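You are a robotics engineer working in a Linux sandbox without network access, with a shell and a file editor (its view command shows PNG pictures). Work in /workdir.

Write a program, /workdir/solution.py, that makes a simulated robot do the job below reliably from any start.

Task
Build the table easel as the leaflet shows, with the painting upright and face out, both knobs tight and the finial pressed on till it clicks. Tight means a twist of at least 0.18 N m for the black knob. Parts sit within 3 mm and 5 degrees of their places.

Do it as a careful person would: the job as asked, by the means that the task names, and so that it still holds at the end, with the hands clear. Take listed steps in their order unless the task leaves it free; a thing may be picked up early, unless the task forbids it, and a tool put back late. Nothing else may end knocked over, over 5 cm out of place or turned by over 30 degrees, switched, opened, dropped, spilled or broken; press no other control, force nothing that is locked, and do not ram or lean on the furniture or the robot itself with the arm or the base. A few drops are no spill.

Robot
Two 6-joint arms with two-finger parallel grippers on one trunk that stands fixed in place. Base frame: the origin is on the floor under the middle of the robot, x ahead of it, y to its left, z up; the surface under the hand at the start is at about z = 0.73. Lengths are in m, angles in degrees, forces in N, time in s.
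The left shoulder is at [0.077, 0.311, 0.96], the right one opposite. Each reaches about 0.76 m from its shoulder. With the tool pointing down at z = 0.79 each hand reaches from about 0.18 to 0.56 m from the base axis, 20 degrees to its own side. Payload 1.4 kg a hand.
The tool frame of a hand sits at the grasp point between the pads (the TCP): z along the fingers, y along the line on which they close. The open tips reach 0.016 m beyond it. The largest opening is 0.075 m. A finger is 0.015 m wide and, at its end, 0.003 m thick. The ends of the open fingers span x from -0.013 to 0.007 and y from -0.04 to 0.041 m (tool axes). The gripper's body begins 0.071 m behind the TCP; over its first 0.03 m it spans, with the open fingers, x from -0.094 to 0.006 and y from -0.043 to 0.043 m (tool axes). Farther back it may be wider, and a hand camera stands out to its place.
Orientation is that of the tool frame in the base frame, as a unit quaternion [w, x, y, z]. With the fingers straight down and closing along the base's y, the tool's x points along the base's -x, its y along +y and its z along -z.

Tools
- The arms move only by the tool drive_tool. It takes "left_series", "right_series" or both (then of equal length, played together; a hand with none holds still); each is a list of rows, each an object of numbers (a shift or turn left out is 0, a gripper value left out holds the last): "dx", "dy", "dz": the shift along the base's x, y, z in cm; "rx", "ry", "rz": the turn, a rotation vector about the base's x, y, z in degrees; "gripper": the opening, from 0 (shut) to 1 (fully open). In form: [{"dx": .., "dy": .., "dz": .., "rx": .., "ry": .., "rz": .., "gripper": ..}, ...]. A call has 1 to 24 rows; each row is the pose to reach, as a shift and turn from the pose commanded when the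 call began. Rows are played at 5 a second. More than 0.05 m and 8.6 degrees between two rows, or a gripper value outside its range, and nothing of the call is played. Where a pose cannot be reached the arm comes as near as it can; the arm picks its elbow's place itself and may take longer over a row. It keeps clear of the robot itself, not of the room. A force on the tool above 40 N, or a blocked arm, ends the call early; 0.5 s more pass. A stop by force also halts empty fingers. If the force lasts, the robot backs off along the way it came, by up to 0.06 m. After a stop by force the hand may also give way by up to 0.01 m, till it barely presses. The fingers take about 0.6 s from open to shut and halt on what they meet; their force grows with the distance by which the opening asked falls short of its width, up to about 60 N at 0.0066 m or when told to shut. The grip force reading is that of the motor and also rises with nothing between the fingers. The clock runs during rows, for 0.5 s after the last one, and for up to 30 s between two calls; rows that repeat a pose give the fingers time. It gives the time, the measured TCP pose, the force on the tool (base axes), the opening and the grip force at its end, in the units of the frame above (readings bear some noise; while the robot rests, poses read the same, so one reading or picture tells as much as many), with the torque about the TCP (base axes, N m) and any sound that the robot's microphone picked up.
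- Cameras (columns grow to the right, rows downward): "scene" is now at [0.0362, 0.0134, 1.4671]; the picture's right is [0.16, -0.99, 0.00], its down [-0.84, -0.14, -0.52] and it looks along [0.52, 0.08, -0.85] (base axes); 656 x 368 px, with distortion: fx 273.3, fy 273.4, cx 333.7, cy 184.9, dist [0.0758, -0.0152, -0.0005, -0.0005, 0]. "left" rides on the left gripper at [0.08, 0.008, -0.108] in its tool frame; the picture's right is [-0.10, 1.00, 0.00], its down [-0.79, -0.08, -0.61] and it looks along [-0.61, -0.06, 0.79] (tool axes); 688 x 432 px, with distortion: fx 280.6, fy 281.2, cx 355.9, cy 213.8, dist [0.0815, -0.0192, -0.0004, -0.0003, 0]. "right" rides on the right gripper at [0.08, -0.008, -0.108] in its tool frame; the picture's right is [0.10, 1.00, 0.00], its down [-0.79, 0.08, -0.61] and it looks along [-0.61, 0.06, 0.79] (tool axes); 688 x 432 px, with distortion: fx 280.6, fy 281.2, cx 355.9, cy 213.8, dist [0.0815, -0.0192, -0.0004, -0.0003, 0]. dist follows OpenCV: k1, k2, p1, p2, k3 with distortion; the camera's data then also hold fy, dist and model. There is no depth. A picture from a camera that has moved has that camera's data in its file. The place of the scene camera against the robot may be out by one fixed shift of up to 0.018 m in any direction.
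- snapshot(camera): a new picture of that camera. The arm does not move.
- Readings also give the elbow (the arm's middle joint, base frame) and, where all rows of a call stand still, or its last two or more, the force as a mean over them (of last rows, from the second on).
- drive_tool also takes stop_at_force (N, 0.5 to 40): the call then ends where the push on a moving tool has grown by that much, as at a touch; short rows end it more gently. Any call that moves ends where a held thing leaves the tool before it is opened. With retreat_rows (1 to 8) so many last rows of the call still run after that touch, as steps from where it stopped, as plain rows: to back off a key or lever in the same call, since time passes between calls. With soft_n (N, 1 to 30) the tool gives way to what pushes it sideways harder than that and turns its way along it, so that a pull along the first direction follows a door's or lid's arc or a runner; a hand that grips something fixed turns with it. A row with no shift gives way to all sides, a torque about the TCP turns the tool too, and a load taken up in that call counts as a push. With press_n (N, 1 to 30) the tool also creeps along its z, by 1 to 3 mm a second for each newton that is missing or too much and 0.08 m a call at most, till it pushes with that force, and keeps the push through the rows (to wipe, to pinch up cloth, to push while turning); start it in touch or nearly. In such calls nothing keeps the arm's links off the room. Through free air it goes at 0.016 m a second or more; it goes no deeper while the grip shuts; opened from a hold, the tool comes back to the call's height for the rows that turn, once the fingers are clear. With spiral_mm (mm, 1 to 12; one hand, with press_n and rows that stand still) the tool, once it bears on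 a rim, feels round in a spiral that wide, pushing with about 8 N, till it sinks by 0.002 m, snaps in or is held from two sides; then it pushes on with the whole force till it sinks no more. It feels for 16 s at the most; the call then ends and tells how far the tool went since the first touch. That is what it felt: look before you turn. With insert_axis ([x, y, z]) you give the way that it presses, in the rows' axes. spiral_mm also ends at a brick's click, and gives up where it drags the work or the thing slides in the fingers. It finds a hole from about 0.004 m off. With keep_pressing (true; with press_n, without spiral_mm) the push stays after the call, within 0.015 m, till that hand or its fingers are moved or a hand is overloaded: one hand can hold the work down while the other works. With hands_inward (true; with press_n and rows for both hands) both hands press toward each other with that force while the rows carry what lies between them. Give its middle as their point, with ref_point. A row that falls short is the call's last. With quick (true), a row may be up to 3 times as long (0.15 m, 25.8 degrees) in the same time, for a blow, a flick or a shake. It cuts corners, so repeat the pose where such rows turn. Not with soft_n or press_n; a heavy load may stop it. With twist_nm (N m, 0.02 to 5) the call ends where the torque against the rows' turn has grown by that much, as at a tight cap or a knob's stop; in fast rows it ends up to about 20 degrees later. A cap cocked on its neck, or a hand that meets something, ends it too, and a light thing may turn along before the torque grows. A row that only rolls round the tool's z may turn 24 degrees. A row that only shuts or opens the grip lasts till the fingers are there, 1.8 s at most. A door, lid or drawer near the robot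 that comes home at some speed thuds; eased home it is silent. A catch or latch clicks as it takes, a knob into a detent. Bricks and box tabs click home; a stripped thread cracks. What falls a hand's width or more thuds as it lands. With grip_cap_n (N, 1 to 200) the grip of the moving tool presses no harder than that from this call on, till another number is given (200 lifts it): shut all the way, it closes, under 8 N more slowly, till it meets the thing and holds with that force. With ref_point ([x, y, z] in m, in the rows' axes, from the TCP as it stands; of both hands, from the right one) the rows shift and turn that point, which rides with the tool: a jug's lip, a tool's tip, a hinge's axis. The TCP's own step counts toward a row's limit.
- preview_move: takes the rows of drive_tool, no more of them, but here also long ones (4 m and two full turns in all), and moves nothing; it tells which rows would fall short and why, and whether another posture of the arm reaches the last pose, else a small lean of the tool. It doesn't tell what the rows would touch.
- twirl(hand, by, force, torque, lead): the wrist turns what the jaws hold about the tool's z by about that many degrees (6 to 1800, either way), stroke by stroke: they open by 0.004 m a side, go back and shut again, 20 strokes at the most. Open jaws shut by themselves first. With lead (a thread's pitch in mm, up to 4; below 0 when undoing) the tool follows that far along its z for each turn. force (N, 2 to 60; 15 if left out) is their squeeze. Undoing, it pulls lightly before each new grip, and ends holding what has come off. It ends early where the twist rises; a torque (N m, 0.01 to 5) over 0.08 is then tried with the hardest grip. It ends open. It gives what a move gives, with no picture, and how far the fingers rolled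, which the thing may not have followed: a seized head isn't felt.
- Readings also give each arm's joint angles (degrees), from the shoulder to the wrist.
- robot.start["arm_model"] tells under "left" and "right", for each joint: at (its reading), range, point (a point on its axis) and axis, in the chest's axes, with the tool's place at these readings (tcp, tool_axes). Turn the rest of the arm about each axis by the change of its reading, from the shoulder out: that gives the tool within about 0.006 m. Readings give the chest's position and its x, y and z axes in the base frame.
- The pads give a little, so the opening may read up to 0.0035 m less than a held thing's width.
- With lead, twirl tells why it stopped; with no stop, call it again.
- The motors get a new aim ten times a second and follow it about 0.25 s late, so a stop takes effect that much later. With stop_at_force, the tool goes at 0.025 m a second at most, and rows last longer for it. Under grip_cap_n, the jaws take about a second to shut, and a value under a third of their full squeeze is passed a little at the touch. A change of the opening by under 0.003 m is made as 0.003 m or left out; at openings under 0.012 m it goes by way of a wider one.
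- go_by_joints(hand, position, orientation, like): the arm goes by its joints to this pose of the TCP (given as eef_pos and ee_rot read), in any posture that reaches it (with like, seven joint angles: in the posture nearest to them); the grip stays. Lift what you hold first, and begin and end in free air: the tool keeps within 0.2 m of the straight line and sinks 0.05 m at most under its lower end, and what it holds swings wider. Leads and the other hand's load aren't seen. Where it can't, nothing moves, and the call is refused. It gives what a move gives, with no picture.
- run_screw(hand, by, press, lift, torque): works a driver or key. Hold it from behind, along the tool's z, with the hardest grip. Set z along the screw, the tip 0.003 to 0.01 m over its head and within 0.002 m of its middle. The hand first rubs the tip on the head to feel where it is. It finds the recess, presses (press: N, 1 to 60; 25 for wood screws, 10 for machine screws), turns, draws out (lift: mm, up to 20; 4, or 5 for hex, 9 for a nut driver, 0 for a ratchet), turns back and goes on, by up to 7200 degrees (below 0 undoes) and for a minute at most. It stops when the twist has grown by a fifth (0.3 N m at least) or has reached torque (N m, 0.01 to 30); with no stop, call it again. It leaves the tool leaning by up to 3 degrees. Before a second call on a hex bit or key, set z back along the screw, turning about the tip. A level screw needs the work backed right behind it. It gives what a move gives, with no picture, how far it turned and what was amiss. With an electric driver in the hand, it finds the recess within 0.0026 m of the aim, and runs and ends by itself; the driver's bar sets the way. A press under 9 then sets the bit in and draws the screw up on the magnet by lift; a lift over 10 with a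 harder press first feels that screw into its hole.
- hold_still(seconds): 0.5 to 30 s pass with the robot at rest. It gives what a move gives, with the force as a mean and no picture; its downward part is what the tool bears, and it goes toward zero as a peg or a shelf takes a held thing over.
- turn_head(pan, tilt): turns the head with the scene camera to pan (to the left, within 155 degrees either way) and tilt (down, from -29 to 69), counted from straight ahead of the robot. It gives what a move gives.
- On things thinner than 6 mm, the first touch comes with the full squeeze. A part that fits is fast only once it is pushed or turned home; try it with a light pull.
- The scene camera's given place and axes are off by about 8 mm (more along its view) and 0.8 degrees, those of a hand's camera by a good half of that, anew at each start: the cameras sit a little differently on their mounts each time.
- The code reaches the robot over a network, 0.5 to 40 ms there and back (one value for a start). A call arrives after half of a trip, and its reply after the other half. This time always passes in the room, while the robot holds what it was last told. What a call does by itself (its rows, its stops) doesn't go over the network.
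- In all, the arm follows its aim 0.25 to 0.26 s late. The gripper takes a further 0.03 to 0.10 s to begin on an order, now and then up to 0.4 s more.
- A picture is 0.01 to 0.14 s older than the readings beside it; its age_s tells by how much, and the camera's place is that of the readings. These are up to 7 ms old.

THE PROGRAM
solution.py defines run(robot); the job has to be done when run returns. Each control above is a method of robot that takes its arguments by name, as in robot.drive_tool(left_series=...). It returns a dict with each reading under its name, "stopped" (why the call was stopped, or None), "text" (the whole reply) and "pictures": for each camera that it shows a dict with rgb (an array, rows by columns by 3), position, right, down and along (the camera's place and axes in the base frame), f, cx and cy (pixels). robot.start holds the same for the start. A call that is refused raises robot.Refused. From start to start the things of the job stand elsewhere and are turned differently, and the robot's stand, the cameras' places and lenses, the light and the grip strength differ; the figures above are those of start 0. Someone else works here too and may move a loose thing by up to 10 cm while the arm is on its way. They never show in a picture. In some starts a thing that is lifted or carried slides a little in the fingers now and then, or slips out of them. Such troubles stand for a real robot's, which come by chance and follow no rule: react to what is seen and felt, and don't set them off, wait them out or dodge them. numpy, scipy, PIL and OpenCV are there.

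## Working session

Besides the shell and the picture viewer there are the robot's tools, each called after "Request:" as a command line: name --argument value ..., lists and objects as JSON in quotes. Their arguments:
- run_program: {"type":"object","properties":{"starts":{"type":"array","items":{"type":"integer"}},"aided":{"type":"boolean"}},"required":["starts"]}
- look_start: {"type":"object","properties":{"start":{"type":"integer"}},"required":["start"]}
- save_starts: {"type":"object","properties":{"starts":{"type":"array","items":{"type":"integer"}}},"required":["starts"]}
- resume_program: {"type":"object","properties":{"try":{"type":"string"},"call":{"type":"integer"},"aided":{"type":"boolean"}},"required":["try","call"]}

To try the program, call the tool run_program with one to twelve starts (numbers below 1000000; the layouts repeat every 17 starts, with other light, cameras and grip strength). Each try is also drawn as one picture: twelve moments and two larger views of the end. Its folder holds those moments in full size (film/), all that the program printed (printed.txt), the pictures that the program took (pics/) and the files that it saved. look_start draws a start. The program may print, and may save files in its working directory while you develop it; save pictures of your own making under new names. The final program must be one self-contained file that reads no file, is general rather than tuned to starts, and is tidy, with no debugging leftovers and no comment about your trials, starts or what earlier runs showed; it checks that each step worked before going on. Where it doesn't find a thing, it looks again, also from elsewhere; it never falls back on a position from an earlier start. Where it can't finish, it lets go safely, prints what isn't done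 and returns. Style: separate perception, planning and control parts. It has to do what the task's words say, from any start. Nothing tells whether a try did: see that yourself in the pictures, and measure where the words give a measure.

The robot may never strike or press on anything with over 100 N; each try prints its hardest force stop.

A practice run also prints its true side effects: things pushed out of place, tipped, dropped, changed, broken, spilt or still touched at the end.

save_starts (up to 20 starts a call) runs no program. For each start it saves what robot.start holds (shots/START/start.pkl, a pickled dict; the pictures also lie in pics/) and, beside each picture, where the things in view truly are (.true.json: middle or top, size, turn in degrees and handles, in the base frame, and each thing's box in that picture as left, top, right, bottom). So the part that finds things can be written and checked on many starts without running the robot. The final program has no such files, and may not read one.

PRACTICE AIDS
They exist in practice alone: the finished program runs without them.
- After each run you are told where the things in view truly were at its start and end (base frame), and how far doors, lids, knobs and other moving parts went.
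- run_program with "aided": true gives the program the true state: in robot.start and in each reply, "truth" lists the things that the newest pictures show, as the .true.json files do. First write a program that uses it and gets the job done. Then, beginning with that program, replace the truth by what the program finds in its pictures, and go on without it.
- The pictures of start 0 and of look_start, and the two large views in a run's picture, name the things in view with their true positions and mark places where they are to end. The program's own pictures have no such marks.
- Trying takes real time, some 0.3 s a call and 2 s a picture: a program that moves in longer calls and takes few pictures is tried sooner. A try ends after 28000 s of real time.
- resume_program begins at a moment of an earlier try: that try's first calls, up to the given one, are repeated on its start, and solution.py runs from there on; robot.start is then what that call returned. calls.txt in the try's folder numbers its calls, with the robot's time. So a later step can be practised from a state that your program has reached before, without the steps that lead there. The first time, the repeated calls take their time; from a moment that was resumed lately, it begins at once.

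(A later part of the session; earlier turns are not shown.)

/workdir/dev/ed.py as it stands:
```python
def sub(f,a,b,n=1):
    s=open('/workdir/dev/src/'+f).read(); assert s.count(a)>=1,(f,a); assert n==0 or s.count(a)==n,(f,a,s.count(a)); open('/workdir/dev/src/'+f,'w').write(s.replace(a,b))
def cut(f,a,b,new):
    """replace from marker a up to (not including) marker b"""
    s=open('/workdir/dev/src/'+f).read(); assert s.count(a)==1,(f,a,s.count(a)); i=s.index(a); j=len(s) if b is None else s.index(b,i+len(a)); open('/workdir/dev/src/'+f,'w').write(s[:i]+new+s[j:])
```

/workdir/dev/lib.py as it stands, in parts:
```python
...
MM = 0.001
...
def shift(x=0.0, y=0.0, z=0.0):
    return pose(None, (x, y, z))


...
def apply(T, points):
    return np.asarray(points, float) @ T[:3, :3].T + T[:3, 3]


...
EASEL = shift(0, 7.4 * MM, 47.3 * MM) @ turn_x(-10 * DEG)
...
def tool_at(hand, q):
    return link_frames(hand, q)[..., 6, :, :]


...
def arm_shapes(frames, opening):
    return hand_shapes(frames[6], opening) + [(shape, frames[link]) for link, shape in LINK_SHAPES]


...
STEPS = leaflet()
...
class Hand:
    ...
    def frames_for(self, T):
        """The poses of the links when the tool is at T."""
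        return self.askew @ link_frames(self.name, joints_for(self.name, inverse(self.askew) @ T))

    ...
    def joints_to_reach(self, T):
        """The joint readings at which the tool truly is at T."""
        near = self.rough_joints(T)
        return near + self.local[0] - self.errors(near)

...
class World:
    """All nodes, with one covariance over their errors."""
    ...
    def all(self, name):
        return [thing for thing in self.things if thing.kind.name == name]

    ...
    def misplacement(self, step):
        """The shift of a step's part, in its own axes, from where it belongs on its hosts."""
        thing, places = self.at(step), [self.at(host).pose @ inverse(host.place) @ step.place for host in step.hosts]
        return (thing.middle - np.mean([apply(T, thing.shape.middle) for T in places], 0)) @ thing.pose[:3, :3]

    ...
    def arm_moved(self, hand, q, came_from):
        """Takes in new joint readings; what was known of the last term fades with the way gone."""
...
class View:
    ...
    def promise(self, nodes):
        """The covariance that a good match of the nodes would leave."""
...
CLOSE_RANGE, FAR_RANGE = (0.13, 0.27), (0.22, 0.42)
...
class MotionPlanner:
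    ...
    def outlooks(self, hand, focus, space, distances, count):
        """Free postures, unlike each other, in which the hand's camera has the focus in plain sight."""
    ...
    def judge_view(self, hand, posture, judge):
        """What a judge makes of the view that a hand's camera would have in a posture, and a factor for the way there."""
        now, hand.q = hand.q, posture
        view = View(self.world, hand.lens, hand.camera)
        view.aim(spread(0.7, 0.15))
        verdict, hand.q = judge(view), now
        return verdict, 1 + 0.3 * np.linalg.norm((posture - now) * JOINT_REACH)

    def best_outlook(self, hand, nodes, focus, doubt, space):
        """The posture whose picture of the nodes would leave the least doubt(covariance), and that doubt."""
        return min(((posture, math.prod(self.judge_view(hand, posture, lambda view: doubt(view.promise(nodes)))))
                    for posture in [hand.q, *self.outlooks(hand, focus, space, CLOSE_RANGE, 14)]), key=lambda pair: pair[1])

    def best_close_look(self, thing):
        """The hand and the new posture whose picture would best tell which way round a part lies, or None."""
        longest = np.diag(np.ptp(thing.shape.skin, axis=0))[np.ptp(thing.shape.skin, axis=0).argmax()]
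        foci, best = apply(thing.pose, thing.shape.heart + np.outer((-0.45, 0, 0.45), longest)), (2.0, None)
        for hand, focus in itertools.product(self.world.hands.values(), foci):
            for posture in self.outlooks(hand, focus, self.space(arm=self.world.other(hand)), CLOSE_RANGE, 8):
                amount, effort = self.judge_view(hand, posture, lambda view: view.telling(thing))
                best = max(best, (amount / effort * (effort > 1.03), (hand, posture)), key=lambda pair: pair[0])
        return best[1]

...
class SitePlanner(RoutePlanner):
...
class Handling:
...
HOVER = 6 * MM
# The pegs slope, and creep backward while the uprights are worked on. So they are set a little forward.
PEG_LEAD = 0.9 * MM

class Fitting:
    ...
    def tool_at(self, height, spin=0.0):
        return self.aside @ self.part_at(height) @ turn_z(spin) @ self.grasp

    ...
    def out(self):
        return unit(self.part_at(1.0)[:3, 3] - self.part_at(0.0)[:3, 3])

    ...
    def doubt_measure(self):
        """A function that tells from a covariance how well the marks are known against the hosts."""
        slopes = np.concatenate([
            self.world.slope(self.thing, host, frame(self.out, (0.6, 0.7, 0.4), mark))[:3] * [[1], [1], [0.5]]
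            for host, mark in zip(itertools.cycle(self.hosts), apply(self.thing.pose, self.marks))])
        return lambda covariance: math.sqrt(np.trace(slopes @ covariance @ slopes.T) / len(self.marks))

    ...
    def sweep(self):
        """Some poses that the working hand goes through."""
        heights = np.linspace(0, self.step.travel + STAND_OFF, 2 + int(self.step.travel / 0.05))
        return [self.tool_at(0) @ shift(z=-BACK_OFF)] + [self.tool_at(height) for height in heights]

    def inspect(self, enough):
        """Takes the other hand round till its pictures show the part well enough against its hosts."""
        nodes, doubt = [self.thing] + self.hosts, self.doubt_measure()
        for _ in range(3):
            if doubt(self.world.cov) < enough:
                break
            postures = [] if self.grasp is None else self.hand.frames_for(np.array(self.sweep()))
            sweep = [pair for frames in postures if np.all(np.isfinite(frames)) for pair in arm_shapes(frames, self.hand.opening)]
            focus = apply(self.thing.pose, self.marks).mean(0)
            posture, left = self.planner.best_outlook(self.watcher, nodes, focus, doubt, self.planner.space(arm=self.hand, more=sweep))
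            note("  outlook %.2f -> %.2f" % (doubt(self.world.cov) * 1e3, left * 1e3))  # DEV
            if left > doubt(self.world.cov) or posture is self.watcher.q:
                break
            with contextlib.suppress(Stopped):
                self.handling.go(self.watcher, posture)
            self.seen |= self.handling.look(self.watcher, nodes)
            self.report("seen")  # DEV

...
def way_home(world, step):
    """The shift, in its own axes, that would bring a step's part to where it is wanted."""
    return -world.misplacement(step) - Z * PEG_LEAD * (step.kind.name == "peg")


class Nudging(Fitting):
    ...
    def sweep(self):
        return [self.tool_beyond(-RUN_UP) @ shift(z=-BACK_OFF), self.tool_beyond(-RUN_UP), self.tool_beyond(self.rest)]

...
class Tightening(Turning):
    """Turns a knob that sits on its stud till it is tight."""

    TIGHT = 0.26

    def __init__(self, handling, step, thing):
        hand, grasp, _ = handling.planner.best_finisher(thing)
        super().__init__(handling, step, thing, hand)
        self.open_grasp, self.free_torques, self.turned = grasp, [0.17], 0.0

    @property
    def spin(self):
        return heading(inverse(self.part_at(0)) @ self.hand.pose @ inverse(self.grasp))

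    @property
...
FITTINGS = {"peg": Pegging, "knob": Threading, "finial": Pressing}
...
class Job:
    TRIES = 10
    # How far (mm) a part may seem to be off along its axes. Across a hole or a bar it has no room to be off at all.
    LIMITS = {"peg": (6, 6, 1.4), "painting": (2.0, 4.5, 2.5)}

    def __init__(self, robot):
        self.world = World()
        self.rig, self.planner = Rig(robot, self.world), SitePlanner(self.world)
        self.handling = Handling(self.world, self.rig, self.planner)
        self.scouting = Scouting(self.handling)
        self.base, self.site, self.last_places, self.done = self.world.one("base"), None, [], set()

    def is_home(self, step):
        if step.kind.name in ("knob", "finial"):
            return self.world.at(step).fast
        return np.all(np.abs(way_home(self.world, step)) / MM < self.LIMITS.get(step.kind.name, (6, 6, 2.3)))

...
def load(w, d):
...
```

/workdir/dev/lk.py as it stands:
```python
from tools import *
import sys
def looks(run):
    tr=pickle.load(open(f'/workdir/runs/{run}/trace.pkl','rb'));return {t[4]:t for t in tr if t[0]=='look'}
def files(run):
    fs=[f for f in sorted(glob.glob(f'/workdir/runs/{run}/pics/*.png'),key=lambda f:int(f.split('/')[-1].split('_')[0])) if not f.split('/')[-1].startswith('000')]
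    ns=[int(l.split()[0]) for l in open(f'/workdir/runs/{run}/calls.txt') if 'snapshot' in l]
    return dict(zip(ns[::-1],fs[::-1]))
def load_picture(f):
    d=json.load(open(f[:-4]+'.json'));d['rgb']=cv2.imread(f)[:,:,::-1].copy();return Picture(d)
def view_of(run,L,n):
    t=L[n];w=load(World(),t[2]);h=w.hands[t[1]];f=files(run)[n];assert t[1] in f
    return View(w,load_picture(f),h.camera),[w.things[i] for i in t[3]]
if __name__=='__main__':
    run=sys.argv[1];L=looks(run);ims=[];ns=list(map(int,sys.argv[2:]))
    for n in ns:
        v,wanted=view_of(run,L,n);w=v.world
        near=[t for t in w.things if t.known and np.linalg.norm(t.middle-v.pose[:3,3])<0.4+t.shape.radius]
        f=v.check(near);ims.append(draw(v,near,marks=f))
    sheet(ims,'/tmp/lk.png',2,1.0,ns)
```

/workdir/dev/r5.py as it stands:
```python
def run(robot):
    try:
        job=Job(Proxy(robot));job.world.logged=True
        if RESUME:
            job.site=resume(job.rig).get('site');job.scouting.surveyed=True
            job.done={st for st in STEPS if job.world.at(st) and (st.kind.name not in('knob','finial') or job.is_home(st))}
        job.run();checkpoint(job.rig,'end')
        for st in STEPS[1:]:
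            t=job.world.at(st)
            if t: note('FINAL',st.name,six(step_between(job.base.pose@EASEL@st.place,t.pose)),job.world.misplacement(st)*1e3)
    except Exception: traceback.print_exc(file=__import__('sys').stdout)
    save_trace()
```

```bash
cd /workdir/runs; awk '$1>526' 033_start60/log.txt | grep -v -E "TRUE" | head -24 | cut -c1-170; cd ../dev; cat > ol1.py <<'E'
from lk import *
run,cp,name=sys.argv[1:4]
d=pickle.load(open(f'/workdir/runs/{run}/cp{int(cp):04d}.pkl','rb'));w=load(World(),d['world'])
P=SitePlanner(w);H=Handling(w,None,P);st=next(s for s in STEPS if s.name==name);t=next(t for t in w.things if t.holder)
F=FITTINGS.get(st.kind.name,Fitting)(H,st,t);h=F.hand
w.arm_moved(h,h.joints_to_reach(F.tool_at(st.travel+2*HOVER)),h.came_from)
doubt=F.doubt_measure();print('doubt',doubt(w.cov)*1e3)
postures=h.frames_for(np.array(F.sweep()));sweep=[pair for frames in postures if np.all(np.isfinite(frames)) for pair in arm_shapes(frames,h.opening)]
focus=apply(t.pose,F.marks).mean(0);nodes=[t]+F.hosts
for sname,space in (('sweep',P.space(arm=h,more=sweep)),('now',P.space(arm=h))):
  for fname,f in (('mid',focus),('tip',apply(t.pose,st.tips).mean(0))):
    for rng in (CLOSE_RANGE,CLOSE_RANGE,FAR_RANGE):
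        ps=P.outlooks(F.watcher,f,space,rng,14)
        print(sname,fname,rng,len(ps),sorted(round(P.judge_view(F.watcher,p,lambda v:doubt(v.promise(nodes)))[0]*1e3,2) for p in ps)[:6])
E
python ol1.py 033_start60 260 "right peg"; python ol1.py 032_start37 303 "right peg"
```

```text
 526.8 SETBACK the base is not where it was
 526.8 STEP right peg
 533.3   find easel ([0.339, -0.09], 156, 10.02)
 533.3  route peg 4.4 right goal [  5.  -8. -23.] [-0.48  0.84  0.25] [ 0.87  0.5  -0.01] [0.274, -0.073, 0.799]
 533.3 CHECKPOINT 267 holding right peg
 543.2   move to 44.0: height 44.4 off [[-0.2, -0.0, -0.5], [-0.2, -0.0, -0.4]] rot [-0.1 -0.1 -0. ] sd 2.21 F [4.0, 9.3, -1.7] base [339. -90.] 156
 543.2   look right #271 7 bad: [] [('peg', 0.86, '[0.2 -0.0 0.0|0.3 0.3 -0.1]'), ('upright', 0.76, '[-0.6 -0.5 0.2|-0.1 0.1 -0.2]')]
 543.2   seen height 44.0 off [[0.7, -0.0, -0.5], [0.7, -0.0, -0.8]] rot [ 0.3 -0.2 -0.1] sd 1.60 F [4.0, 9.3, -1.7] base [339. -90.] 156
 543.2   outlook 1.60 -> 1.60
 545.3   move to 38.0: height 38.4 off [[0.1, -0.0, -0.8], [0.3, -0.0, -0.9]] rot [ 0.1 -0.1  0.2] sd 1.64 F [4.5, 9.7, -2.3] base [339. -90.] 156
 547.2   move to 25.0: height 22.2 off [[0.2, -0.0, 0.0], [0.1, -0.0, -0.2]] rot [ 0.4  0.1 -0.1] sd 1.67 F [2.9, 8.9, -2.3] base [339. -90.] 156
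 547.2   seen height 22.2 off [[0.2, -0.0, 0.0], [0.1, -0.0, -0.2]] rot [ 0.4  0.1 -0.1] sd 2.01 F [2.9, 8.9, -2.3] base [339. -90.] 156
 549.4   move to 12.2: height 8.7 off [[0.4, 0.0, 0.7], [0.3, -0.0, -0.2]] rot [ 1.1 -0.1 -0.2] sd 2.03 F [4.2, 8.3, -3.2] base [339. -90.] 156
 549.4   look right #275 6 bad: [] [('peg', 0.91, '[-0.0 -0.0 -0.0|0.1 -0.0 0.1]'), ('upright', 0.82, '[0.2 0.5 -0.0|0.0 -0.0 -0.1]')]
 549.4   seen height 9.2 off [[0.1, 0.0, 0.8], [0.1, -0.0, -0.1]] rot [ 1.3 -0.1 -0.1] sd 3.16 F [4.2, 8.3, -3.2] base [339. -90.] 156
 549.4   outlook 3.16 -> 3.16
 551.7   move to 0.9: height -3.5 off [[0.4, -0.0, 0.0], [0.2, -0.0, -0.6]] rot [ 0.8  0.  -0.2] sd 3.19 F [4.2, 8.3, -3.9] base [339. -90.] 156
 551.7   look right #277 6 bad: [] [('peg', 0.8, '[0.1 -0.2 0.2|0.6 0.2 -0.0]'), ('upright', 0.68, '[0.3 0.3 -0.3|0.0 -0.0 -0.0]')]
 551.7   seen height -3.4 off [[0.4, 0.0, 0.7], [0.1, -0.0, -0.3]] rot [ 1.4  0.  -0.4] sd 2.08 F [4.2, 8.3, -3.9] base [339. -90.] 156
 551.7   outlook 2.08 -> 2.08
 553.8   move to 0.6: height 1.8 off [[-0.7, 0.0, -0.2], [-0.7, 0.0, 0.2]] rot [-0.5  0.1 -0. ] sd 2.10 F [4.0, 7.9, -1.3] base [339. -90.] 156
 553.8   look right #279 6 bad: [] [('peg', 0.9, '[-0.0 0.0 -0.2|-0.2 0.0 0.0]'), ('upright', 0.79, '[-0.7 -0.3 0.1|-0.1 -0.0 0.0]')]
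 553.8   seen height 1.7 off [[0.0, -0.0, -0.3], [-0.1, 0.0, 0.1]] rot [-0.6  0.1 -0.1] sd 1.86 F [4.0, 7.9, -1.3] base [340. -90.] 156
 553.8   outlook 1.86 -> 1.86
doubt 1.6796330689605188
sweep mid (0.13, 0.27) 0 []
sweep mid (0.13, 0.27) 0 []
sweep mid (0.22, 0.42) 4 [0.93, 1.68, 1.68, 1.68]
sweep tip (0.13, 0.27) 0 []
sweep tip (0.13, 0.27) 0 []
sweep tip (0.22, 0.42) 4 [0.85, 0.89, 1.68, 1.68]
now mid (0.13, 0.27) 0 []
now mid (0.13, 0.27) 1 [0.91]
now mid (0.22, 0.42) 8 [0.77, 0.93, 0.99, 1.3, 1.68, 1.68]
now tip (0.13, 0.27) 0 []
now tip (0.13, 0.27) 0 []
now tip (0.22, 0.42) 8 [0.75, 0.79, 1.0, 1.68, 1.68, 1.68]
doubt 2.7770664088143517
sweep mid (0.13, 0.27) 3 [1.09, 1.96, 2.13]
sweep mid (0.13, 0.27) 2 [1.13, 1.63]
sweep mid (0.22, 0.42) 5 [1.02, 1.15, 1.19, 1.55, 2.11]
sweep tip (0.13, 0.27) 6 [1.1, 1.22, 1.91, 2.78, 2.78, 2.78]
sweep tip (0.13, 0.27) 6 [1.09, 1.26, 1.75, 2.16, 2.78, 2.78]
sweep tip (0.22, 0.42) 9 [1.07, 1.09, 1.2, 1.23, 1.98, 2.27]
now mid (0.13, 0.27) 1 [1.89]
now mid (0.13, 0.27) 2 [1.11, 2.36]
now mid (0.22, 0.42) 8 [1.05, 1.07, 1.12, 1.86, 2.01, 2.32]
now tip (0.13, 0.27) 6 [1.11, 1.33, 1.73, 2.78, 2.78, 2.78]
now tip (0.13, 0.27) 4 [2.78, 2.78, 2.78, 2.78]
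now tip (0.22, 0.42) 10 [1.06, 1.17, 1.38, 2.13, 2.78, 2.78]
```

```bash
cd /workdir/dev; grep -n "best_outlook" src/*.py *.py | grep -v lib.py; cat > e1.py <<'E'
from ed import *
cut('i_motion.py','    def best_outlook(self','    def best_close_look','''    def best_outlook(self, hand, nodes, foci, doubt, space):
        """The posture whose picture of the nodes would leave the least doubt(covariance), and that doubt."""
        def rated(posture):
            return posture, math.prod(self.judge_view(hand, posture, lambda view: doubt(view.promise(nodes))))

        best = rated(hand.q)
        for focus, distances in itertools.product(foci, (CLOSE_RANGE, FAR_RANGE)):
            best = min([best, *map(rated, self.outlooks(hand, focus, space, distances, 14))], key=lambda pair: pair[1])
            if best[1] < 0.9 * MM:
                break
        return best

''')
sub('m_fitting.py','''            focus = apply(self.thing.pose, self.marks).mean(0)
            posture, left = self.planner.best_outlook(self.watcher, nodes, focus, doubt,''','''            marks = apply(self.thing.pose, self.marks)
            posture, left = self.planner.best_outlook(self.watcher, nodes, [marks.mean(0), *marks], doubt,''')
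sub('m_fitting.py','PEG_LEAD = 0.9 * MM','PEG_LEAD = 0.6 * MM')
sub('n_job.py','''LIMITS = {"peg": (6, 6, 1.4), "painting": (2.0, 4.5, 2.5)}''','''LIMITS = {"peg": (6, 6, 1.7), "painting": (1.6, 4.5, 2.5)}''')
sub('n_job.py','''np.abs(way_home(self.world, step)) / MM < self.LIMITS''','''np.abs(self.world.misplacement(step)) / MM < self.LIMITS''')
sub('m_fitting.py','''        self.open_grasp, self.free_torques, self.turned = grasp, [0.17], 0.0
''','''        self.open_grasp, self.free_torques, self.turned = grasp, [0.17], 0.0
        self.aside = shift(*(self.base.pose @ EASEL)[:3, 1] * self.LEAN)
''')
sub('m_fitting.py','''    TIGHT = 0.26
''','''    TIGHT = 0.26
    # The hand keeps the frame leaning back in its slots, for rocking it walks the pegs out.
    LEAN = 1.2 * MM
''')
E
python e1.py; python build.py r5.py; grep -n "def misplacement" -A12 src/f1_world.py; grep -n "^EASEL" src/*.py
```

```text
src/i_motion.py:169:    def best_outlook(self, hand, nodes, focus, doubt, space):
src/m_fitting.py:86:            posture, left = self.planner.best_outlook(self.watcher, nodes, focus, doubt, self.planner.space(arm=self.hand, more=sweep))
3914 lines
194:    def misplacement(self, step):
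195-        """The shift of a step's part, in its own axes, from where it belongs on its hosts."""
196-        thing, places = self.at(step), [self.at(host).pose @ inverse(host.place) @ step.place for host in step.hosts]
197-        return (thing.middle - np.mean([apply(T, thing.shape.middle) for T in places], 0)) @ thing.pose[:3, :3]
198-
199-    def held_by(self, hand):
200-        return next((thing for thing in self.things if thing.parent is hand), None)
201-
202-    def values(self):
203-        return [node.local for node in self.nodes]
204-
205-    def restore(self, values):
206-        for node, local in zip(self.nodes, values):
src/c1_parts.py:8:EASEL = shift(0, 7.4 * MM, 47.3 * MM) @ turn_x(-10 * DEG)
```

Request:
run_program --starts '[76,80,64,65]' --aided true

```text
start 76: the program ran to its end; ended at 2546 s after 1109 calls; force stops 0; side effects: none; picture: runs/034_start76/film.png
truly, at the start (base frame, m): easel base middle [0.454, 0.078, 0.756], turned -86.0 degrees; easel upright middle [0.551, 0.234, 0.752], turned -95.0 degrees; stop peg middle [0.429, -0.101, 0.749], turned -93.0 degrees; brass collar middle [0.546, -0.258, 0.74], turned -66.0 degrees; easel upright middle [0.556, 0.288, 0.752], turned -95.0 degrees; stop peg middle [0.426, -0.15, 0.749], turned -93.0 degrees; brass collar middle [0.4, -0.275, 0.74], turned 33.0 degrees; easel mast middle [0.562, 0.343, 0.752], turned -95.0 degrees; easel ledge middle [0.615, 0.541, 0.75], turned -51.0 degrees; top rail middle [0.561, 0.407, 0.751], turned -5.0 degrees; landscape painting middle [0.519, -0.305, 0.791], turned 177.0 degrees; canvas holder middle [0.624, -0.14, 0.746], turned 87.0 degrees; black knob middle [0.467, -0.256, 0.744], turned 7.0 degrees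; black knob middle [0.406, -0.19, 0.744], turned 98.0 degrees; walnut finial middle [0.4, -0.324, 0.747], turned -121.0 degrees; shipping label middle [0.383, 0.661, 0.805], turned -90.0 degrees
truly, at the end (base frame, m): easel base middle [0.365, 0.08, 0.756], turned -175.0 degrees; easel upright middle [0.432, 0.06, 0.869], turned -175.0 degrees; brass collar middle [0.434, 0.039, 0.979], turned 11.0 degrees; easel upright middle [0.301, 0.05, 0.869], turned -176.0 degrees; easel mast middle [0.367, 0.055, 0.87], turned -175.0 degrees; easel ledge middle [0.365, 0.073, 0.815], turned -175.0 degrees; top rail middle [0.367, 0.036, 0.968], turned 4.0 degrees; landscape painting middle [0.367, 0.07, 0.874], turned -175.0 degrees; canvas holder middle [0.367, 0.051, 0.931], turned -175.0 degrees; black knob middle [0.303, 0.027, 0.992], turned 169.0 degrees; black knob middle [0.434, 0.038, 0.992], turned 100.0 degrees; walnut finial middle [0.369, 0.03, 1.001], turned -148.0 degrees; shipping label middle [0.383, 0.661, 0.805], turned -90.0 degrees; red team shirt middle [0.516, -0.489, 0.765], its own corners (two of the hem, then the upper outer ends) [[0.436, -0.483, 0.732], [0.515, -0.463, 0.731], [0.534, -0.587, 0.731], [0.456, -0.416, 0.733]], the middle of its top edge [0.608, -0.541, 0.732], 18% lying open; label feeder middle [0.409, 0.661, 0.767], turned -90.0 degrees; ribbed parts board middle [0.554, 0.36, 0.737], turned -94.0 degrees
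base: the ledge was not found
base: the holder was not found
base: the ledge was not found
ledge: the ledge had to be pushed within reach
ledge: the ledge had to be pushed within reach
ledge: the ledge had to be pushed within reach
left peg: the left peg does not slide
The easel is built.

start 80: the program ran to its end; ended at 2130 s after 1013 calls; force stops 0; side effects: none; picture: runs/034_start80/film.png
truly, at the start (base frame, m): easel base middle [0.453, 0.021, 0.756], turned -86.0 degrees; easel upright middle [0.544, 0.168, 0.752], turned -90.0 degrees; stop peg middle [0.438, -0.153, 0.749], turned -93.0 degrees; brass collar middle [0.409, -0.289, 0.74], turned 146.0 degrees; easel upright middle [0.545, 0.222, 0.752], turned -90.0 degrees; stop peg middle [0.436, -0.203, 0.749], turned -93.0 degrees; brass collar middle [0.497, -0.315, 0.74], turned -72.0 degrees; easel mast middle [0.546, 0.278, 0.752], turned -90.0 degrees; easel ledge middle [0.616, 0.458, 0.749], turned -24.0 degrees; top rail middle [0.479, 0.424, 0.743], turned 92.0 degrees; landscape painting middle [0.528, -0.357, 0.791], turned 177.0 degrees; canvas holder middle [0.633, -0.192, 0.746], turned 87.0 degrees; black knob middle [0.564, -0.293, 0.744], turned -113.0 degrees; black knob middle [0.393, -0.374, 0.744], turned 126.0 degrees; walnut finial middle [0.561, -0.222, 0.747], turned 72.0 degrees; shipping label middle [0.383, 0.611, 0.805], turned -90.0 degrees
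truly, at the end (base frame, m): easel base middle [0.431, -0.005, 0.756], turned 162.0 degrees; easel upright middle [0.361, -0.008, 0.869], turned -18.0 degrees; stop peg middle [0.49, -0.037, 0.799], turned 147.0 degrees; brass collar middle [0.479, -0.069, 0.979], turned -134.0 degrees; easel upright middle [0.485, -0.049, 0.869], turned 162.0 degrees; stop peg middle [0.364, 0.003, 0.798], turned 160.0 degrees; easel mast middle [0.423, -0.029, 0.87], turned 162.0 degrees; easel ledge middle [0.428, -0.011, 0.815], turned 162.0 degrees; top rail middle [0.417, -0.046, 0.968], turned -18.0 degrees; landscape painting middle [0.427, -0.013, 0.874], turned 162.0 degrees; canvas holder middle [0.421, -0.032, 0.931], turned 162.0 degrees; black knob middle [0.478, -0.071, 0.992], turned -9.0 degrees; black knob middle [0.354, -0.03, 0.992], turned -140.0 degrees; walnut finial middle [0.415, -0.052, 1.001], turned -96.0 degrees; shipping label middle [0.383, 0.611, 0.805], turned -90.0 degrees; label feeder middle [0.409, 0.611, 0.767], turned -90.0 degrees
left peg: the right arm has no free way
The easel is built.

start 64: the program ran to its end; ended at 1640 s after 678 calls; force stops 0; side effects: none; picture: runs/034_start64/film.png
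truly, at the start (base frame, m): easel base middle [0.455, -0.029, 0.756], turned -88.0 degrees; easel upright middle [0.566, 0.131, 0.752], turned -83.0 degrees; stop peg middle [0.435, -0.189, 0.749], turned -92.0 degrees; brass collar middle [0.51, -0.192, 0.74], turned -92.0 degrees; easel upright middle [0.56, 0.185, 0.752], turned -83.0 degrees; stop peg middle [0.433, -0.239, 0.749], turned -92.0 degrees; brass collar middle [0.517, -0.285, 0.74], turned -152.0 degrees; easel mast middle [0.555, 0.241, 0.752], turned -83.0 degrees; easel ledge middle [0.553, 0.411, 0.754], turned -145.0 degrees; top rail middle [0.541, 0.302, 0.751], turned 7.0 degrees; landscape painting middle [0.528, -0.393, 0.791], turned 178.0 degrees; canvas holder middle [0.631, -0.226, 0.746], turned 88.0 degrees; black knob middle [0.579, -0.288, 0.744], turned 78.0 degrees; black knob middle [0.509, -0.456, 0.738], turned 62.0 degrees; walnut finial middle [0.327, -0.283, 0.741], turned 16.0 degrees; shipping label middle [0.383, 0.561, 0.805], turned -90.0 degrees
truly, at the end (base frame, m): easel base middle [0.365, -0.035, 0.756], turned 173.0 degrees; easel upright middle [0.428, -0.068, 0.869], turned -7.0 degrees; stop peg middle [0.428, -0.064, 0.797], turned 169.0 degrees; brass collar middle [0.51, -0.192, 0.74], turned -92.0 degrees; easel upright middle [0.297, -0.051, 0.869], turned 173.0 degrees; stop peg middle [0.299, -0.034, 0.8], turned 170.0 degrees; brass collar middle [0.517, -0.285, 0.74], turned -152.0 degrees; easel mast middle [0.362, -0.059, 0.87], turned 173.0 degrees; easel ledge middle [0.553, 0.411, 0.754], turned -145.0 degrees; top rail middle [0.542, 0.302, 0.751], turned 7.0 degrees; landscape painting middle [0.528, -0.393, 0.791], turned 178.0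 degrees; canvas holder middle [0.58, -0.212, 0.746], turned 100.0 degrees; black knob middle [0.579, -0.288, 0.744], turned 78.0 degrees; black knob middle [0.509, -0.456, 0.738], turned 62.0 degrees; walnut finial middle [0.327, -0.283, 0.741], turned 16.0 degrees; shipping label middle [0.383, 0.561, 0.805], turned -90.0 degrees
right peg: the peg is not where it was
right peg: the peg was not found
right peg: the peg was not found
right peg: the peg was not found
right peg: the holder was not found
right peg: the peg had to be pushed within reach
right peg: the peg had to be pushed within reach
right peg: the right hand has met something
right peg: the right hand has met something
right peg: the right hand has met something
Giving up: the right hand has met something
Not done: right peg, ledge, painting, holder, rail, left collar, right collar, left knob, right knob, finial

start 65: the program ran to its end; ended at 2183 s after 867 calls; force stops 0; side effects: none; picture: runs/034_start65/film.png
truly, at the start (base frame, m): easel base middle [0.5, 0.068, 0.756], turned -90.0 degrees; easel upright middle [0.562, 0.225, 0.752], turned -88.0 degrees; stop peg middle [0.432, -0.092, 0.749], turned -91.0 degrees; brass collar middle [0.523, -0.228, 0.74], turned -159.0 degrees; easel upright middle [0.561, 0.279, 0.752], turned -88.0 degrees; stop peg middle [0.431, -0.142, 0.749], turned -91.0 degrees; brass collar middle [0.552, -0.353, 0.734], turned -160.0 degrees; easel mast middle [0.56, 0.335, 0.752], turned -88.0 degrees; easel ledge middle [0.539, 0.5, 0.754], turned -24.0 degrees; top rail middle [0.551, 0.397, 0.751], turned 2.0 degrees; landscape painting middle [0.527, -0.294, 0.791], turned 179.0 degrees; canvas holder middle [0.628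, -0.126, 0.746], turned 89.0 degrees; black knob middle [0.387, -0.221, 0.744], turned 134.0 degrees; black knob middle [0.448, -0.358, 0.738], turned 21.0 degrees; walnut finial middle [0.523, -0.167, 0.747], turned 75.0 degrees; fittings board middle [0.529, -0.194, 0.745], turned -91.0 degrees
truly, at the end (base frame, m): easel base middle [0.356, 0.048, 0.756], turned -174.0 degrees; easel upright middle [0.424, 0.03, 0.869], turned 6.0 degrees; stop peg middle [0.292, 0.028, 0.798], turned -167.0 degrees; brass collar middle [0.523, -0.229, 0.74], turned -158.0 degrees; easel upright middle [0.294, 0.017, 0.869], turned -174.0 degrees; stop peg middle [0.423, 0.042, 0.799], turned -172.0 degrees; easel mast middle [0.358, 0.023, 0.87], turned -174.0 degrees; easel ledge middle [0.539, 0.5, 0.754], turned -24.0 degrees; top rail middle [0.551, 0.397, 0.751], turned 2.0 degrees; landscape painting middle [0.528, -0.295, 0.791], turned 179.0 degrees; canvas holder middle [0.628, -0.127, 0.746], turned 89.0 degrees; black knob middle [0.387, -0.222, 0.744], turned 134.0 degrees; black knob middle [0.448, -0.358, 0.738], turned 21.0 degrees; walnut finial middle [0.52, -0.167, 0.747], turned 142.0 degrees; shipping label middle [0.383, 0.661, 0.805], turned -90.0 degrees; red team shirt middle [0.516, -0.489, 0.765], its own corners (two of the hem, then the upper outer ends) [[0.436, -0.483, 0.732], [0.515, -0.463, 0.731], [0.534, -0.587, 0.731], [0.456, -0.416, 0.733]], the middle of its top edge [0.608, -0.541, 0.732], 18% lying open
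base: the right arm was stopped: out of reach, approached as far as the arm can: row 7 (row 7: the arm would meet the robot's body; short by 0.006 m and 0.0 degrees)
left peg: the peg is not where it was
right peg: the peg is not where it was
right peg: the holder was not found
right peg: the peg was not found
right peg: the holder was not found
right peg: the peg was not found
right peg: the finial was not found
right peg: the peg was not found
right peg: the peg was not found
right peg: the peg was not found
right peg: the holder was not found
Giving up: the holder was not found
Not done: right peg, ledge, painting, holder, rail, left collar, right collar, left knob, right knob, finial
```

```bash
cd /workdir/runs; awk '/holding right peg/{f=1} f' 034_start64/log.txt | grep -v outlook | sed -e 's/ F \[.*//' | sed -n '1,/SETBACK/p' | tail -32 | cut -c1-200
```

```text
 567.6   move to 17.3: height 16.8 off [[-0.2, 0.0, 0.6], [-0.1, 0.0, 0.6]] rot [0.  0.1 0.1] sd 4.13
 567.6   seen height 16.8 off [[-0.2, 0.0, 0.6], [-0.1, 0.0, 0.6]] rot [0.  0.1 0.1] sd 4.32
 572.0   look right #280 7 bad: [] [('peg', 0.8, '[-0.5 -0.8 1.1|-0.2 0.2 -0.2]'), ('upright', 0.88, '[-0.7 -0.1 0.6|-0.1 -0.0 -0.1]')]
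 572.0   seen height 15.3 off [[0.2, 0.0, 0.8], [0.2, 0.0, 0.9]] rot [-0.1 -0.  -0.1] sd 1.31
 576.2   look right #282 8 bad: [] [('peg', 0.82, '[0.1 0.1 0.2|-0.0 0.1 -0.3]'), ('upright', 0.87, '[0.3 0.2 -0.2|-0.0 -0.1 -0.1]')]
 576.2   seen height 15.0 off [[-0.2, 0.0, 1.0], [-0.3, 0.0, 1.1]] rot [-0.1 -0.2 -0.1] sd 0.72
 578.5   TRUE #283 [0.371, -0.029] 168.0 ('peg', [-67, 0, 23]) ('peg', [65, -10, 24])
 578.5   move to 5.0: height 8.0 off [[0.3, 0.0, 1.4], [0.5, 0.0, 1.5]] rot [-0.2 -0.3  0.3] sd 0.85
 578.5   look right #284 8 bad: [] [('peg', 0.65, '[-0.3 -0.5 0.1|0.4 -0.0 0.1]'), ('upright', 0.6, '[-0.6 0.3 0.3|-0.0 0.0 0.1]')]
 578.5   seen height 8.3 off [[0.5, 0.0, 1.8], [0.7, 0.0, 1.6]] rot [ 0.2 -0.3  0.3] sd 0.99
 583.3   look right #286 9 bad: [] [('peg', 0.78, '[-1.6 -3.1 -2.5|5.6 -1.9 0.0]'), ('upright', 0.6, '[-0.2 -0.1 0.6|-0.1 -0.0 -0.0]')]
 583.3   seen height 10.7 off [[-1.8, 0.0, 6.7], [-0.1, 0.0, 2.5]] rot [ 5.9 -0.3  2.4] sd 4.04
 588.6   look right #288 9 bad: [] [('peg', 0.88, '[-0.1 2.8 0.0|-3.8 2.0 0.7]'), ('upright', 0.83, '[-1.2 1.8 1.4|-0.5 0.2 0.0]')]
 588.6   seen height 12.4 off [[-0.2, 0.0, 0.9], [0.1, -0.0, -0.9]] rot [2.6 0.1 0.5] sd 1.23
 594.0   TRUE #289 [0.371, -0.03] 169.0 ('peg', [-66, 0, 23]) ('peg', [65, -12, 24])
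 594.0   look right #290 8 bad: [] [('peg', 0.88, '[-0.4 -0.6 0.2|0.2 0.1 -0.2]'), ('upright', 0.92, '[-0.2 0.1 0.6|-0.0 -0.2 -0.3]')]
 594.0   seen height 12.3 off [[-0.4, 0.0, 1.0], [0.1, -0.0, -1.0]] rot [2.8 0.1 0.7] sd 0.62
 596.4   TRUE #291 [0.37, -0.032] 169.0 ('peg', [-67, 1, 27]) ('peg', [65, -7, 29])
 596.4   move to 2.3: height 5.3 off [[0.1, 0.1, 5.4], [0.4, 0.1, 5.2]] rot [ 0.3 -0.5  0.4] sd 0.88
 596.4   look right #292 8 bad: [] [('peg', 0.71, '[-0.0 -0.0 0.1|0.1 -0.0 -0.2]'), ('upright', 0.82, '[0.6 2.1 0.1|-1.2 0.9 -0.4]')]
 596.4   seen height 8.5 off [[-1.5, 0.2, 5.7], [-1.0, 0.2, 4.6]] rot [ 1.6 -1.6  0.8] sd 2.09
 601.6   TRUE #293 [0.37, -0.032] 169.0 ('peg', [-66, 3, 28]) ('peg', [65, -7, 29])
 601.6   look right #294 9 bad: ['peg'] [('peg', 0.71, '[-0.7 0.2 0.1|-0.5 0.2 -0.0]'), ('upright', 0.74, '[-0.6 -0.1 0.0|-2.0 -1.5 0.2]')]
 601.6   seen height 10.2 off [[-0.2, 0.4, 5.8], [0.1, 0.3, 3.6]] rot [ 3.1 -0.3  0.4] sd 1.28
 603.5   TRUE #295 [0.365, -0.034] 173.0 ('peg', [-66, 11, 22]) ('peg', [66, -4, 22])
 603.5   look left #296 8 bad: ['finial', 'upright', 'peg', 'peg'] [('peg', 0.0, '[4.0 -5.2 8.8|-2.7 -7.6 -1.7]'), ('upright', 0.0, '[3.8 9.7 4.3|1.1 -1.6 3.3]')]
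 603.5   look right #297 9 bad: ['tray', 'peg'] [('peg', 0.67, '[4.0 -0.7 3.3|-0.1 -1.0 -0.4]'), ('upright', 0.75, '[3.4 0.8 1.3|1.9 0.8 1.1]')]
 603.5   seen height 5.8 off [[-1.2, -0.1, -2.1], [1.8, 0.1, 2.0]] rot [-5.7 -0.9  4.4] sd 1.81
 610.6   look right #299 6 bad: ['peg'] [('peg', 0.68, '[-0.1 0.2 -0.0|-0.1 0.0 -0.1]'), ('upright', 0.82, '[0.2 0.6 -1.7|1.6 -1.2 0.1]')]
 610.6   seen height 5.0 off [[-0.4, -0.0, -1.0], [2.6, 0.1, 4.2]] rot [-7.4  0.2  4.2] sd 0.63
 614.0   grip 0.0128 0.0097 56.2
 617.2 SETBACK the peg is not where it was
```

```bash
cd /workdir/runs; grep -v outlook 034_start65/log.txt | sed -e 's/ F \[.*//' | grep -B11 "SETBACK the peg is not" | cut -c1-200
```

```text
 364.5   look left #186 11 bad: [] [('peg', 0.78, '[-0.3 -0.5 -0.0|-0.0 -0.0 -0.0]')]
 368.3   reach [0.4 -0.5 -0.5|0.3 0.1 0.0]
 369.2   grip 0.0084 0.0097 56.5
 371.3   look left #191 11 bad: ['tray'] [('peg', 0.63, '[0.3 -22.4 -0.8|-17.0 0.1 0.3]')]
 371.3  route peg 0.7 left goal [-0. 18. 38.] [-0.   -0.35 -0.94] [-1.  0. -0.] [0.426, 0.05, 0.799]
 371.3 CHECKPOINT 191 holding left peg
 382.6   move to 44.0: height 45.2 off [[-0.1, -0.0, -1.9], [0.0, -0.0, -1.6]] rot [-0.4 -0.4  0.3] sd 2.54
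 382.6   look left #195 7 bad: ['peg'] [('peg', 0.0, '[-0.0 -0.0 0.1|-0.0 -0.0 -0.0]'), ('upright', 0.9, '[0.5 1.0 0.5|0.1 0.0 -0.1]')]
 382.6   seen height 46.1 off [[-0.6, -0.0, -2.3], [-0.4, -0.0, -2.0]] rot [-0.5 -0.4  0.4] sd 2.34
 388.0   look right #197 6 bad: ['peg'] [('peg', 0.0, '[-3.8 -0.3 1.1|-0.0 0.3 0.3]'), ('upright', 0.84, '[-3.9 1.0 0.2|0.0 0.3 -0.3]')]
 388.0   seen height 46.0 off [[-0.5, -0.0, -2.4], [-0.2, -0.0, -2.0]] rot [-0.5 -0.4  0.4] sd 2.34
 390.1 SETBACK the peg is not where it was
--
 655.8   seen height 3.0 off [[0.9, -0.0, -0.5], [0.6, 0.0, 0.1]] rot [-0.9 -0.2 -0.4] sd 2.65
 660.8   look right #334 4 bad: [] [('peg', 0.77, '[0.8 2.0 0.7|-1.4 -0.8 -0.4]'), ('upright', 0.67, '[1.7 1.4 -1.1|0.2 -0.3 -0.0]')]
 660.8   seen height 3.7 off [[-0.2, -0.1, -2.2], [0.2, -0.0, -0.4]] rot [-2.6 -0.2  0.5] sd 0.80
 662.3   TRUE #335 [0.356, 0.048] -174.0 ('peg', [-66, 2, 22]) ('peg', [66, -2, 22])
 662.3   look left #336 7 bad: [] [('peg', 0.59, '[6.2 -3.2 12.1|-0.6 -5.3 -1.5]'), ('upright', 0.63, '[6.9 12.2 2.9|0.1 -1.5 4.0]')]
 662.3   look right #337 4 bad: [] [('peg', 0.84, '[-0.2 -0.2 0.7|0.1 1.7 -0.1]'), ('upright', 0.74, '[0.6 0.1 0.3|0.7 -0.2 0.1]')]
 662.3   seen height 2.5 off [[-0.1, -0.0, -0.3], [-0.4, 0.0, 0.6]] rot [-1.2 -0.  -0.5] sd 1.81
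 669.9   look right #340 7 bad: ['knob'] [('peg', 0.65, '[2.1 2.1 0.1|-2.8 1.0 -0.0]'), ('upright', 0.88, '[1.4 1.2 -2.8|1.6 0.8 -0.7]')]
 669.9   seen height 2.2 off [[0.0, -0.0, -1.4], [-0.6, 0.0, 2.6]] rot [-5.7 -0.8 -0.7] sd 0.60
 673.4   TRUE #342 [0.356, 0.048] -174.0 ('peg', [-66, 2, 22]) ('peg', [66, 2, 21])
 673.4   grip 0.0 0.0097 39.4
 676.7 SETBACK the peg is not where it was
```

```bash
cd /workdir/runs; awk '/holding right peg/{f=1} f' 034_start64/log.txt | grep -E "move to|TRUE|route" | sed -n '1,16p' | cut -c1-170; grep -B3 "holding right peg" 034_start64/log.txt | grep route | head -1;  grep -B3 "holding right peg" 034_start65/log.txt | grep route | head -1; awk '/holding right peg/{f=1} f' 034_start65/log.txt | grep -E "move to|TRUE|route|regrip" | sed -n '1,24p' | cut -c1-170; cd ../dev; python lk.py 034_start64 282 286 292 299; cp /tmp/lk.png /tmp/lk1.png; python lk.py 034_start65 191 336 337 340
```

```text
 539.3   move to 44.0: height 43.6 off [[0.9, -0.0, 0.1], [0.8, -0.0, 0.1]] rot [-0.1 -0.3 -0.1] sd 3.08 F [-0.9, 2.5, 4.0] base [379. -28.] 168
 551.3   move to 38.0: height 37.1 off [[-3.9, 0.0, 1.8], [-3.8, 0.0, 1.7]] rot [0.  0.6 0.2] sd 0.70 F [-6.0, 5.0, 2.0] base [379. -28.] 168
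 553.2   move to 25.0: height 31.0 off [[-1.6, -0.0, -2.2], [-1.1, -0.0, -1.5]] rot [-1.  -0.3  0.7] sd 0.80 F [-4.6, 7.1, 1.6] base [379. -28.] 168
 564.2   move to 20.0: height 27.8 off [[-0.3, -0.0, -6.1], [0.4, -0.0, -4.8]] rot [-1.9 -0.5  1. ] sd 0.80 F [-5.9, 6.9, 1.6] base [379. -28.] 168
 567.6   TRUE #278 [0.372, -0.029] 168.0 ('peg', [-66, -1, 22]) ('peg', [67, -17, 24])
 567.6   move to 17.3: height 16.8 off [[-0.2, 0.0, 0.6], [-0.1, 0.0, 0.6]] rot [0.  0.1 0.1] sd 4.13 F [-5.5, 6.7, 0.2] base [379. -29.] 168
 578.5   TRUE #283 [0.371, -0.029] 168.0 ('peg', [-67, 0, 23]) ('peg', [65, -10, 24])
 578.5   move to 5.0: height 8.0 off [[0.3, 0.0, 1.4], [0.5, 0.0, 1.5]] rot [-0.2 -0.3  0.3] sd 0.85 F [-5.8, 9.1, 2.4] base [379. -29.] 168
 594.0   TRUE #289 [0.371, -0.03] 169.0 ('peg', [-66, 0, 23]) ('peg', [65, -12, 24])
 596.4   TRUE #291 [0.37, -0.032] 169.0 ('peg', [-67, 1, 27]) ('peg', [65, -7, 29])
 596.4   move to 2.3: height 5.3 off [[0.1, 0.1, 5.4], [0.4, 0.1, 5.2]] rot [ 0.3 -0.5  0.4] sd 0.88 F [-6.3, 10.6, 3.5] base [379. -29.] 169
 601.6   TRUE #293 [0.37, -0.032] 169.0 ('peg', [-66, 3, 28]) ('peg', [65, -7, 29])
 603.5   TRUE #295 [0.365, -0.034] 173.0 ('peg', [-66, 11, 22]) ('peg', [66, -4, 22])
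 773.5   TRUE #355 [0.365, -0.035] 173.0 ('peg', [66, -4, 22])
 797.7   TRUE #365 [0.365, -0.035] 173.0 ('peg', [-66, 10, 22]) ('peg', [66, -4, 22])
 821.8   TRUE #375 [0.365, -0.035] 173.0 ('peg', [66, -4, 22])
 528.1  route peg 1.2 left goal [  2.   7. -33.] [-0.16 -0.59  0.79] [ 0.97 -0.26 -0.  ] [0.312, -0.026, 0.799]
 523.6  route peg 1.3 left goal [ 0.  6. 31.] [ 0.   -0.61 -0.79] [-1. -0.  0.] [0.296, 0.05, 0.799]
 536.2   move to 44.0: height 44.1 off [[-0.3, 0.0, -0.2], [-0.4, 0.0, -0.1]] rot [-0.1  0.2 -0.1] sd 2.99 F [4.0, 1.3, 0.4] base [362.  61.] 180
 551.1   move to 38.0: height 39.4 off [[1.1, -0.0, -3.3], [1.2, -0.0, -3.1]] rot [-0.3  0.   0.2] sd 0.79 F [-5.8, 2.6, 1.5] base [362.  61.] 180
 553.3   move to 25.0: height 30.9 off [[0.9, -0.0, -3.9], [1.3, -0.0, -3.3]] rot [-0.9 -0.9  0.7] sd 0.87 F [-5.5, 7.6, 2.9] base [362.  61.] 180
 564.0   move to 44.0: height 46.4 off [[-2.3, 0.0, 0.4], [-1.8, 0.0, 0.5]] rot [-0.1 -0.1  0.6] sd 1.02 F [4.9, -2.6, -3.3] base [362.  61.] 180
 565.8   move to 38.0: height 37.7 off [[-0.3, -0.0, -1.6], [-0.4, -0.0, -1.5]] rot [-0.2 -0.2 -0.1] sd 1.05 F [-7.0, 2.5, 1.9] base [362.  61.] 180
 567.7   move to 25.0: height 30.8 off [[-1.0, -0.0, -2.0], [-0.6, -0.0, -1.5]] rot [-0.7 -0.3  0.7] sd 1.08 F [-5.8, 6.7, 2.6] base [362.  61.] 180
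 577.7   TRUE #293 [0.363, 0.06] 180.0 ('peg', [-66, 0, 22]) ('peg', [66, -19, 22])
 577.7   move to 20.0: height 18.9 off [[-0.1, -0.0, -1.1], [-0.1, -0.0, -1.1]] rot [ 0.   0.4 -0.1] sd 0.83 F [-4.7, 4.3, 0.4] base [361.  61.] 180
 579.9   TRUE #294 [0.363, 0.06] 180.0 ('peg', [-66, 0, 22]) ('peg', [66, -14, 22])
 579.9   move to 8.9: height 12.9 off [[0.1, -0.0, -0.7], [0.5, -0.0, -0.4]] rot [-0.4 -0.1  0.6] sd 1.55 F [-6.5, 7.7, 3.5] base [361.  61.] 180
 586.4   TRUE #297 [0.363, 0.06] 180.0 ('peg', [-66, 1, 22]) ('peg', [66, -12, 22])
 588.7   TRUE #299 [0.363, 0.059] -180.0 ('peg', [-66, 1, 23]) ('peg', [67, -7, 24])
 588.7   move to 2.9: height 5.3 off [[0.4, 0.0, 1.6], [0.5, 0.0, 1.4]] rot [ 0.3 -0.1  0.1] sd 0.74 F [-6.7, 7.5, 2.5] base [361.  61.] -180
 591.5   TRUE #301 [0.362, 0.059] -180.0 ('peg', [-67, 1, 23]) ('peg', [66, -5, 24])
 591.5   move to 0.6: height 4.4 off [[0.5, 0.0, 1.5], [0.7, 0.0, 1.5]] rot [ 0.1 -0.4  0.3] sd 0.74 F [-6.7, 10.0, 5.3] base [361.  60.] -180
 594.2   move to 0.6: height 4.4 off [[0.4, 0.0, 2.0], [0.7, 0.0, 2.0]] rot [ 0.1 -0.5  0.4] sd 0.82 F [-6.0, 9.2, 5.3] base [361.  60.] -180
 613.6   TRUE #313 [0.362, 0.057] -179.0 ('peg', [-67, 2, 24]) ('peg', [66, -6, 24])
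 619.9   regripped height 6.8 off [[-0.0, -0.1, -1.8], [0.3, -0.0, -0.9]] rot [-1.4 -0.2  0.4] sd 2.98 F [0.0, 4.8, 0.1] base [361.  59.] -179
 622.4   TRUE #318 [0.361, 0.056] -179.0 ('peg', [-67, 2, 24]) ('peg', [65, -2, 25])
 622.4   move to 0.6: height 2.3 off [[-0.1, -0.0, -0.8], [0.0, -0.0, -0.8]] rot [-0.  -0.3  0.3] sd 3.00 F [-4.8, 8.0, 2.7] base [361.  59.] -179
 635.7   move to 0.6: height 1.9 off [[0.4, 0.0, 0.7], [0.3, 0.0, 0.4]] rot [ 0.5 -0.5 -0. ] sd 0.65 F [-1.4, 5.8, 1.0] base [361.  59.] -179
 647.6   TRUE #328 [0.361, 0.054] -178.0 ('peg', [-67, 3, 26]) ('peg', [65, -2, 26])
 647.6   move to 0.6: height 3.0 off [[0.2, 0.0, -0.0], [0.3, 0.0, 0.2]] rot [-0.2 -0.1  0.2] sd 0.81 F [3.8, 2.4, 0.9] base [361.  58.] -179
 662.3   TRUE #335 [0.356, 0.048] -174.0 ('peg', [-66, 2, 22]) ('peg', [66, -2, 22])
```

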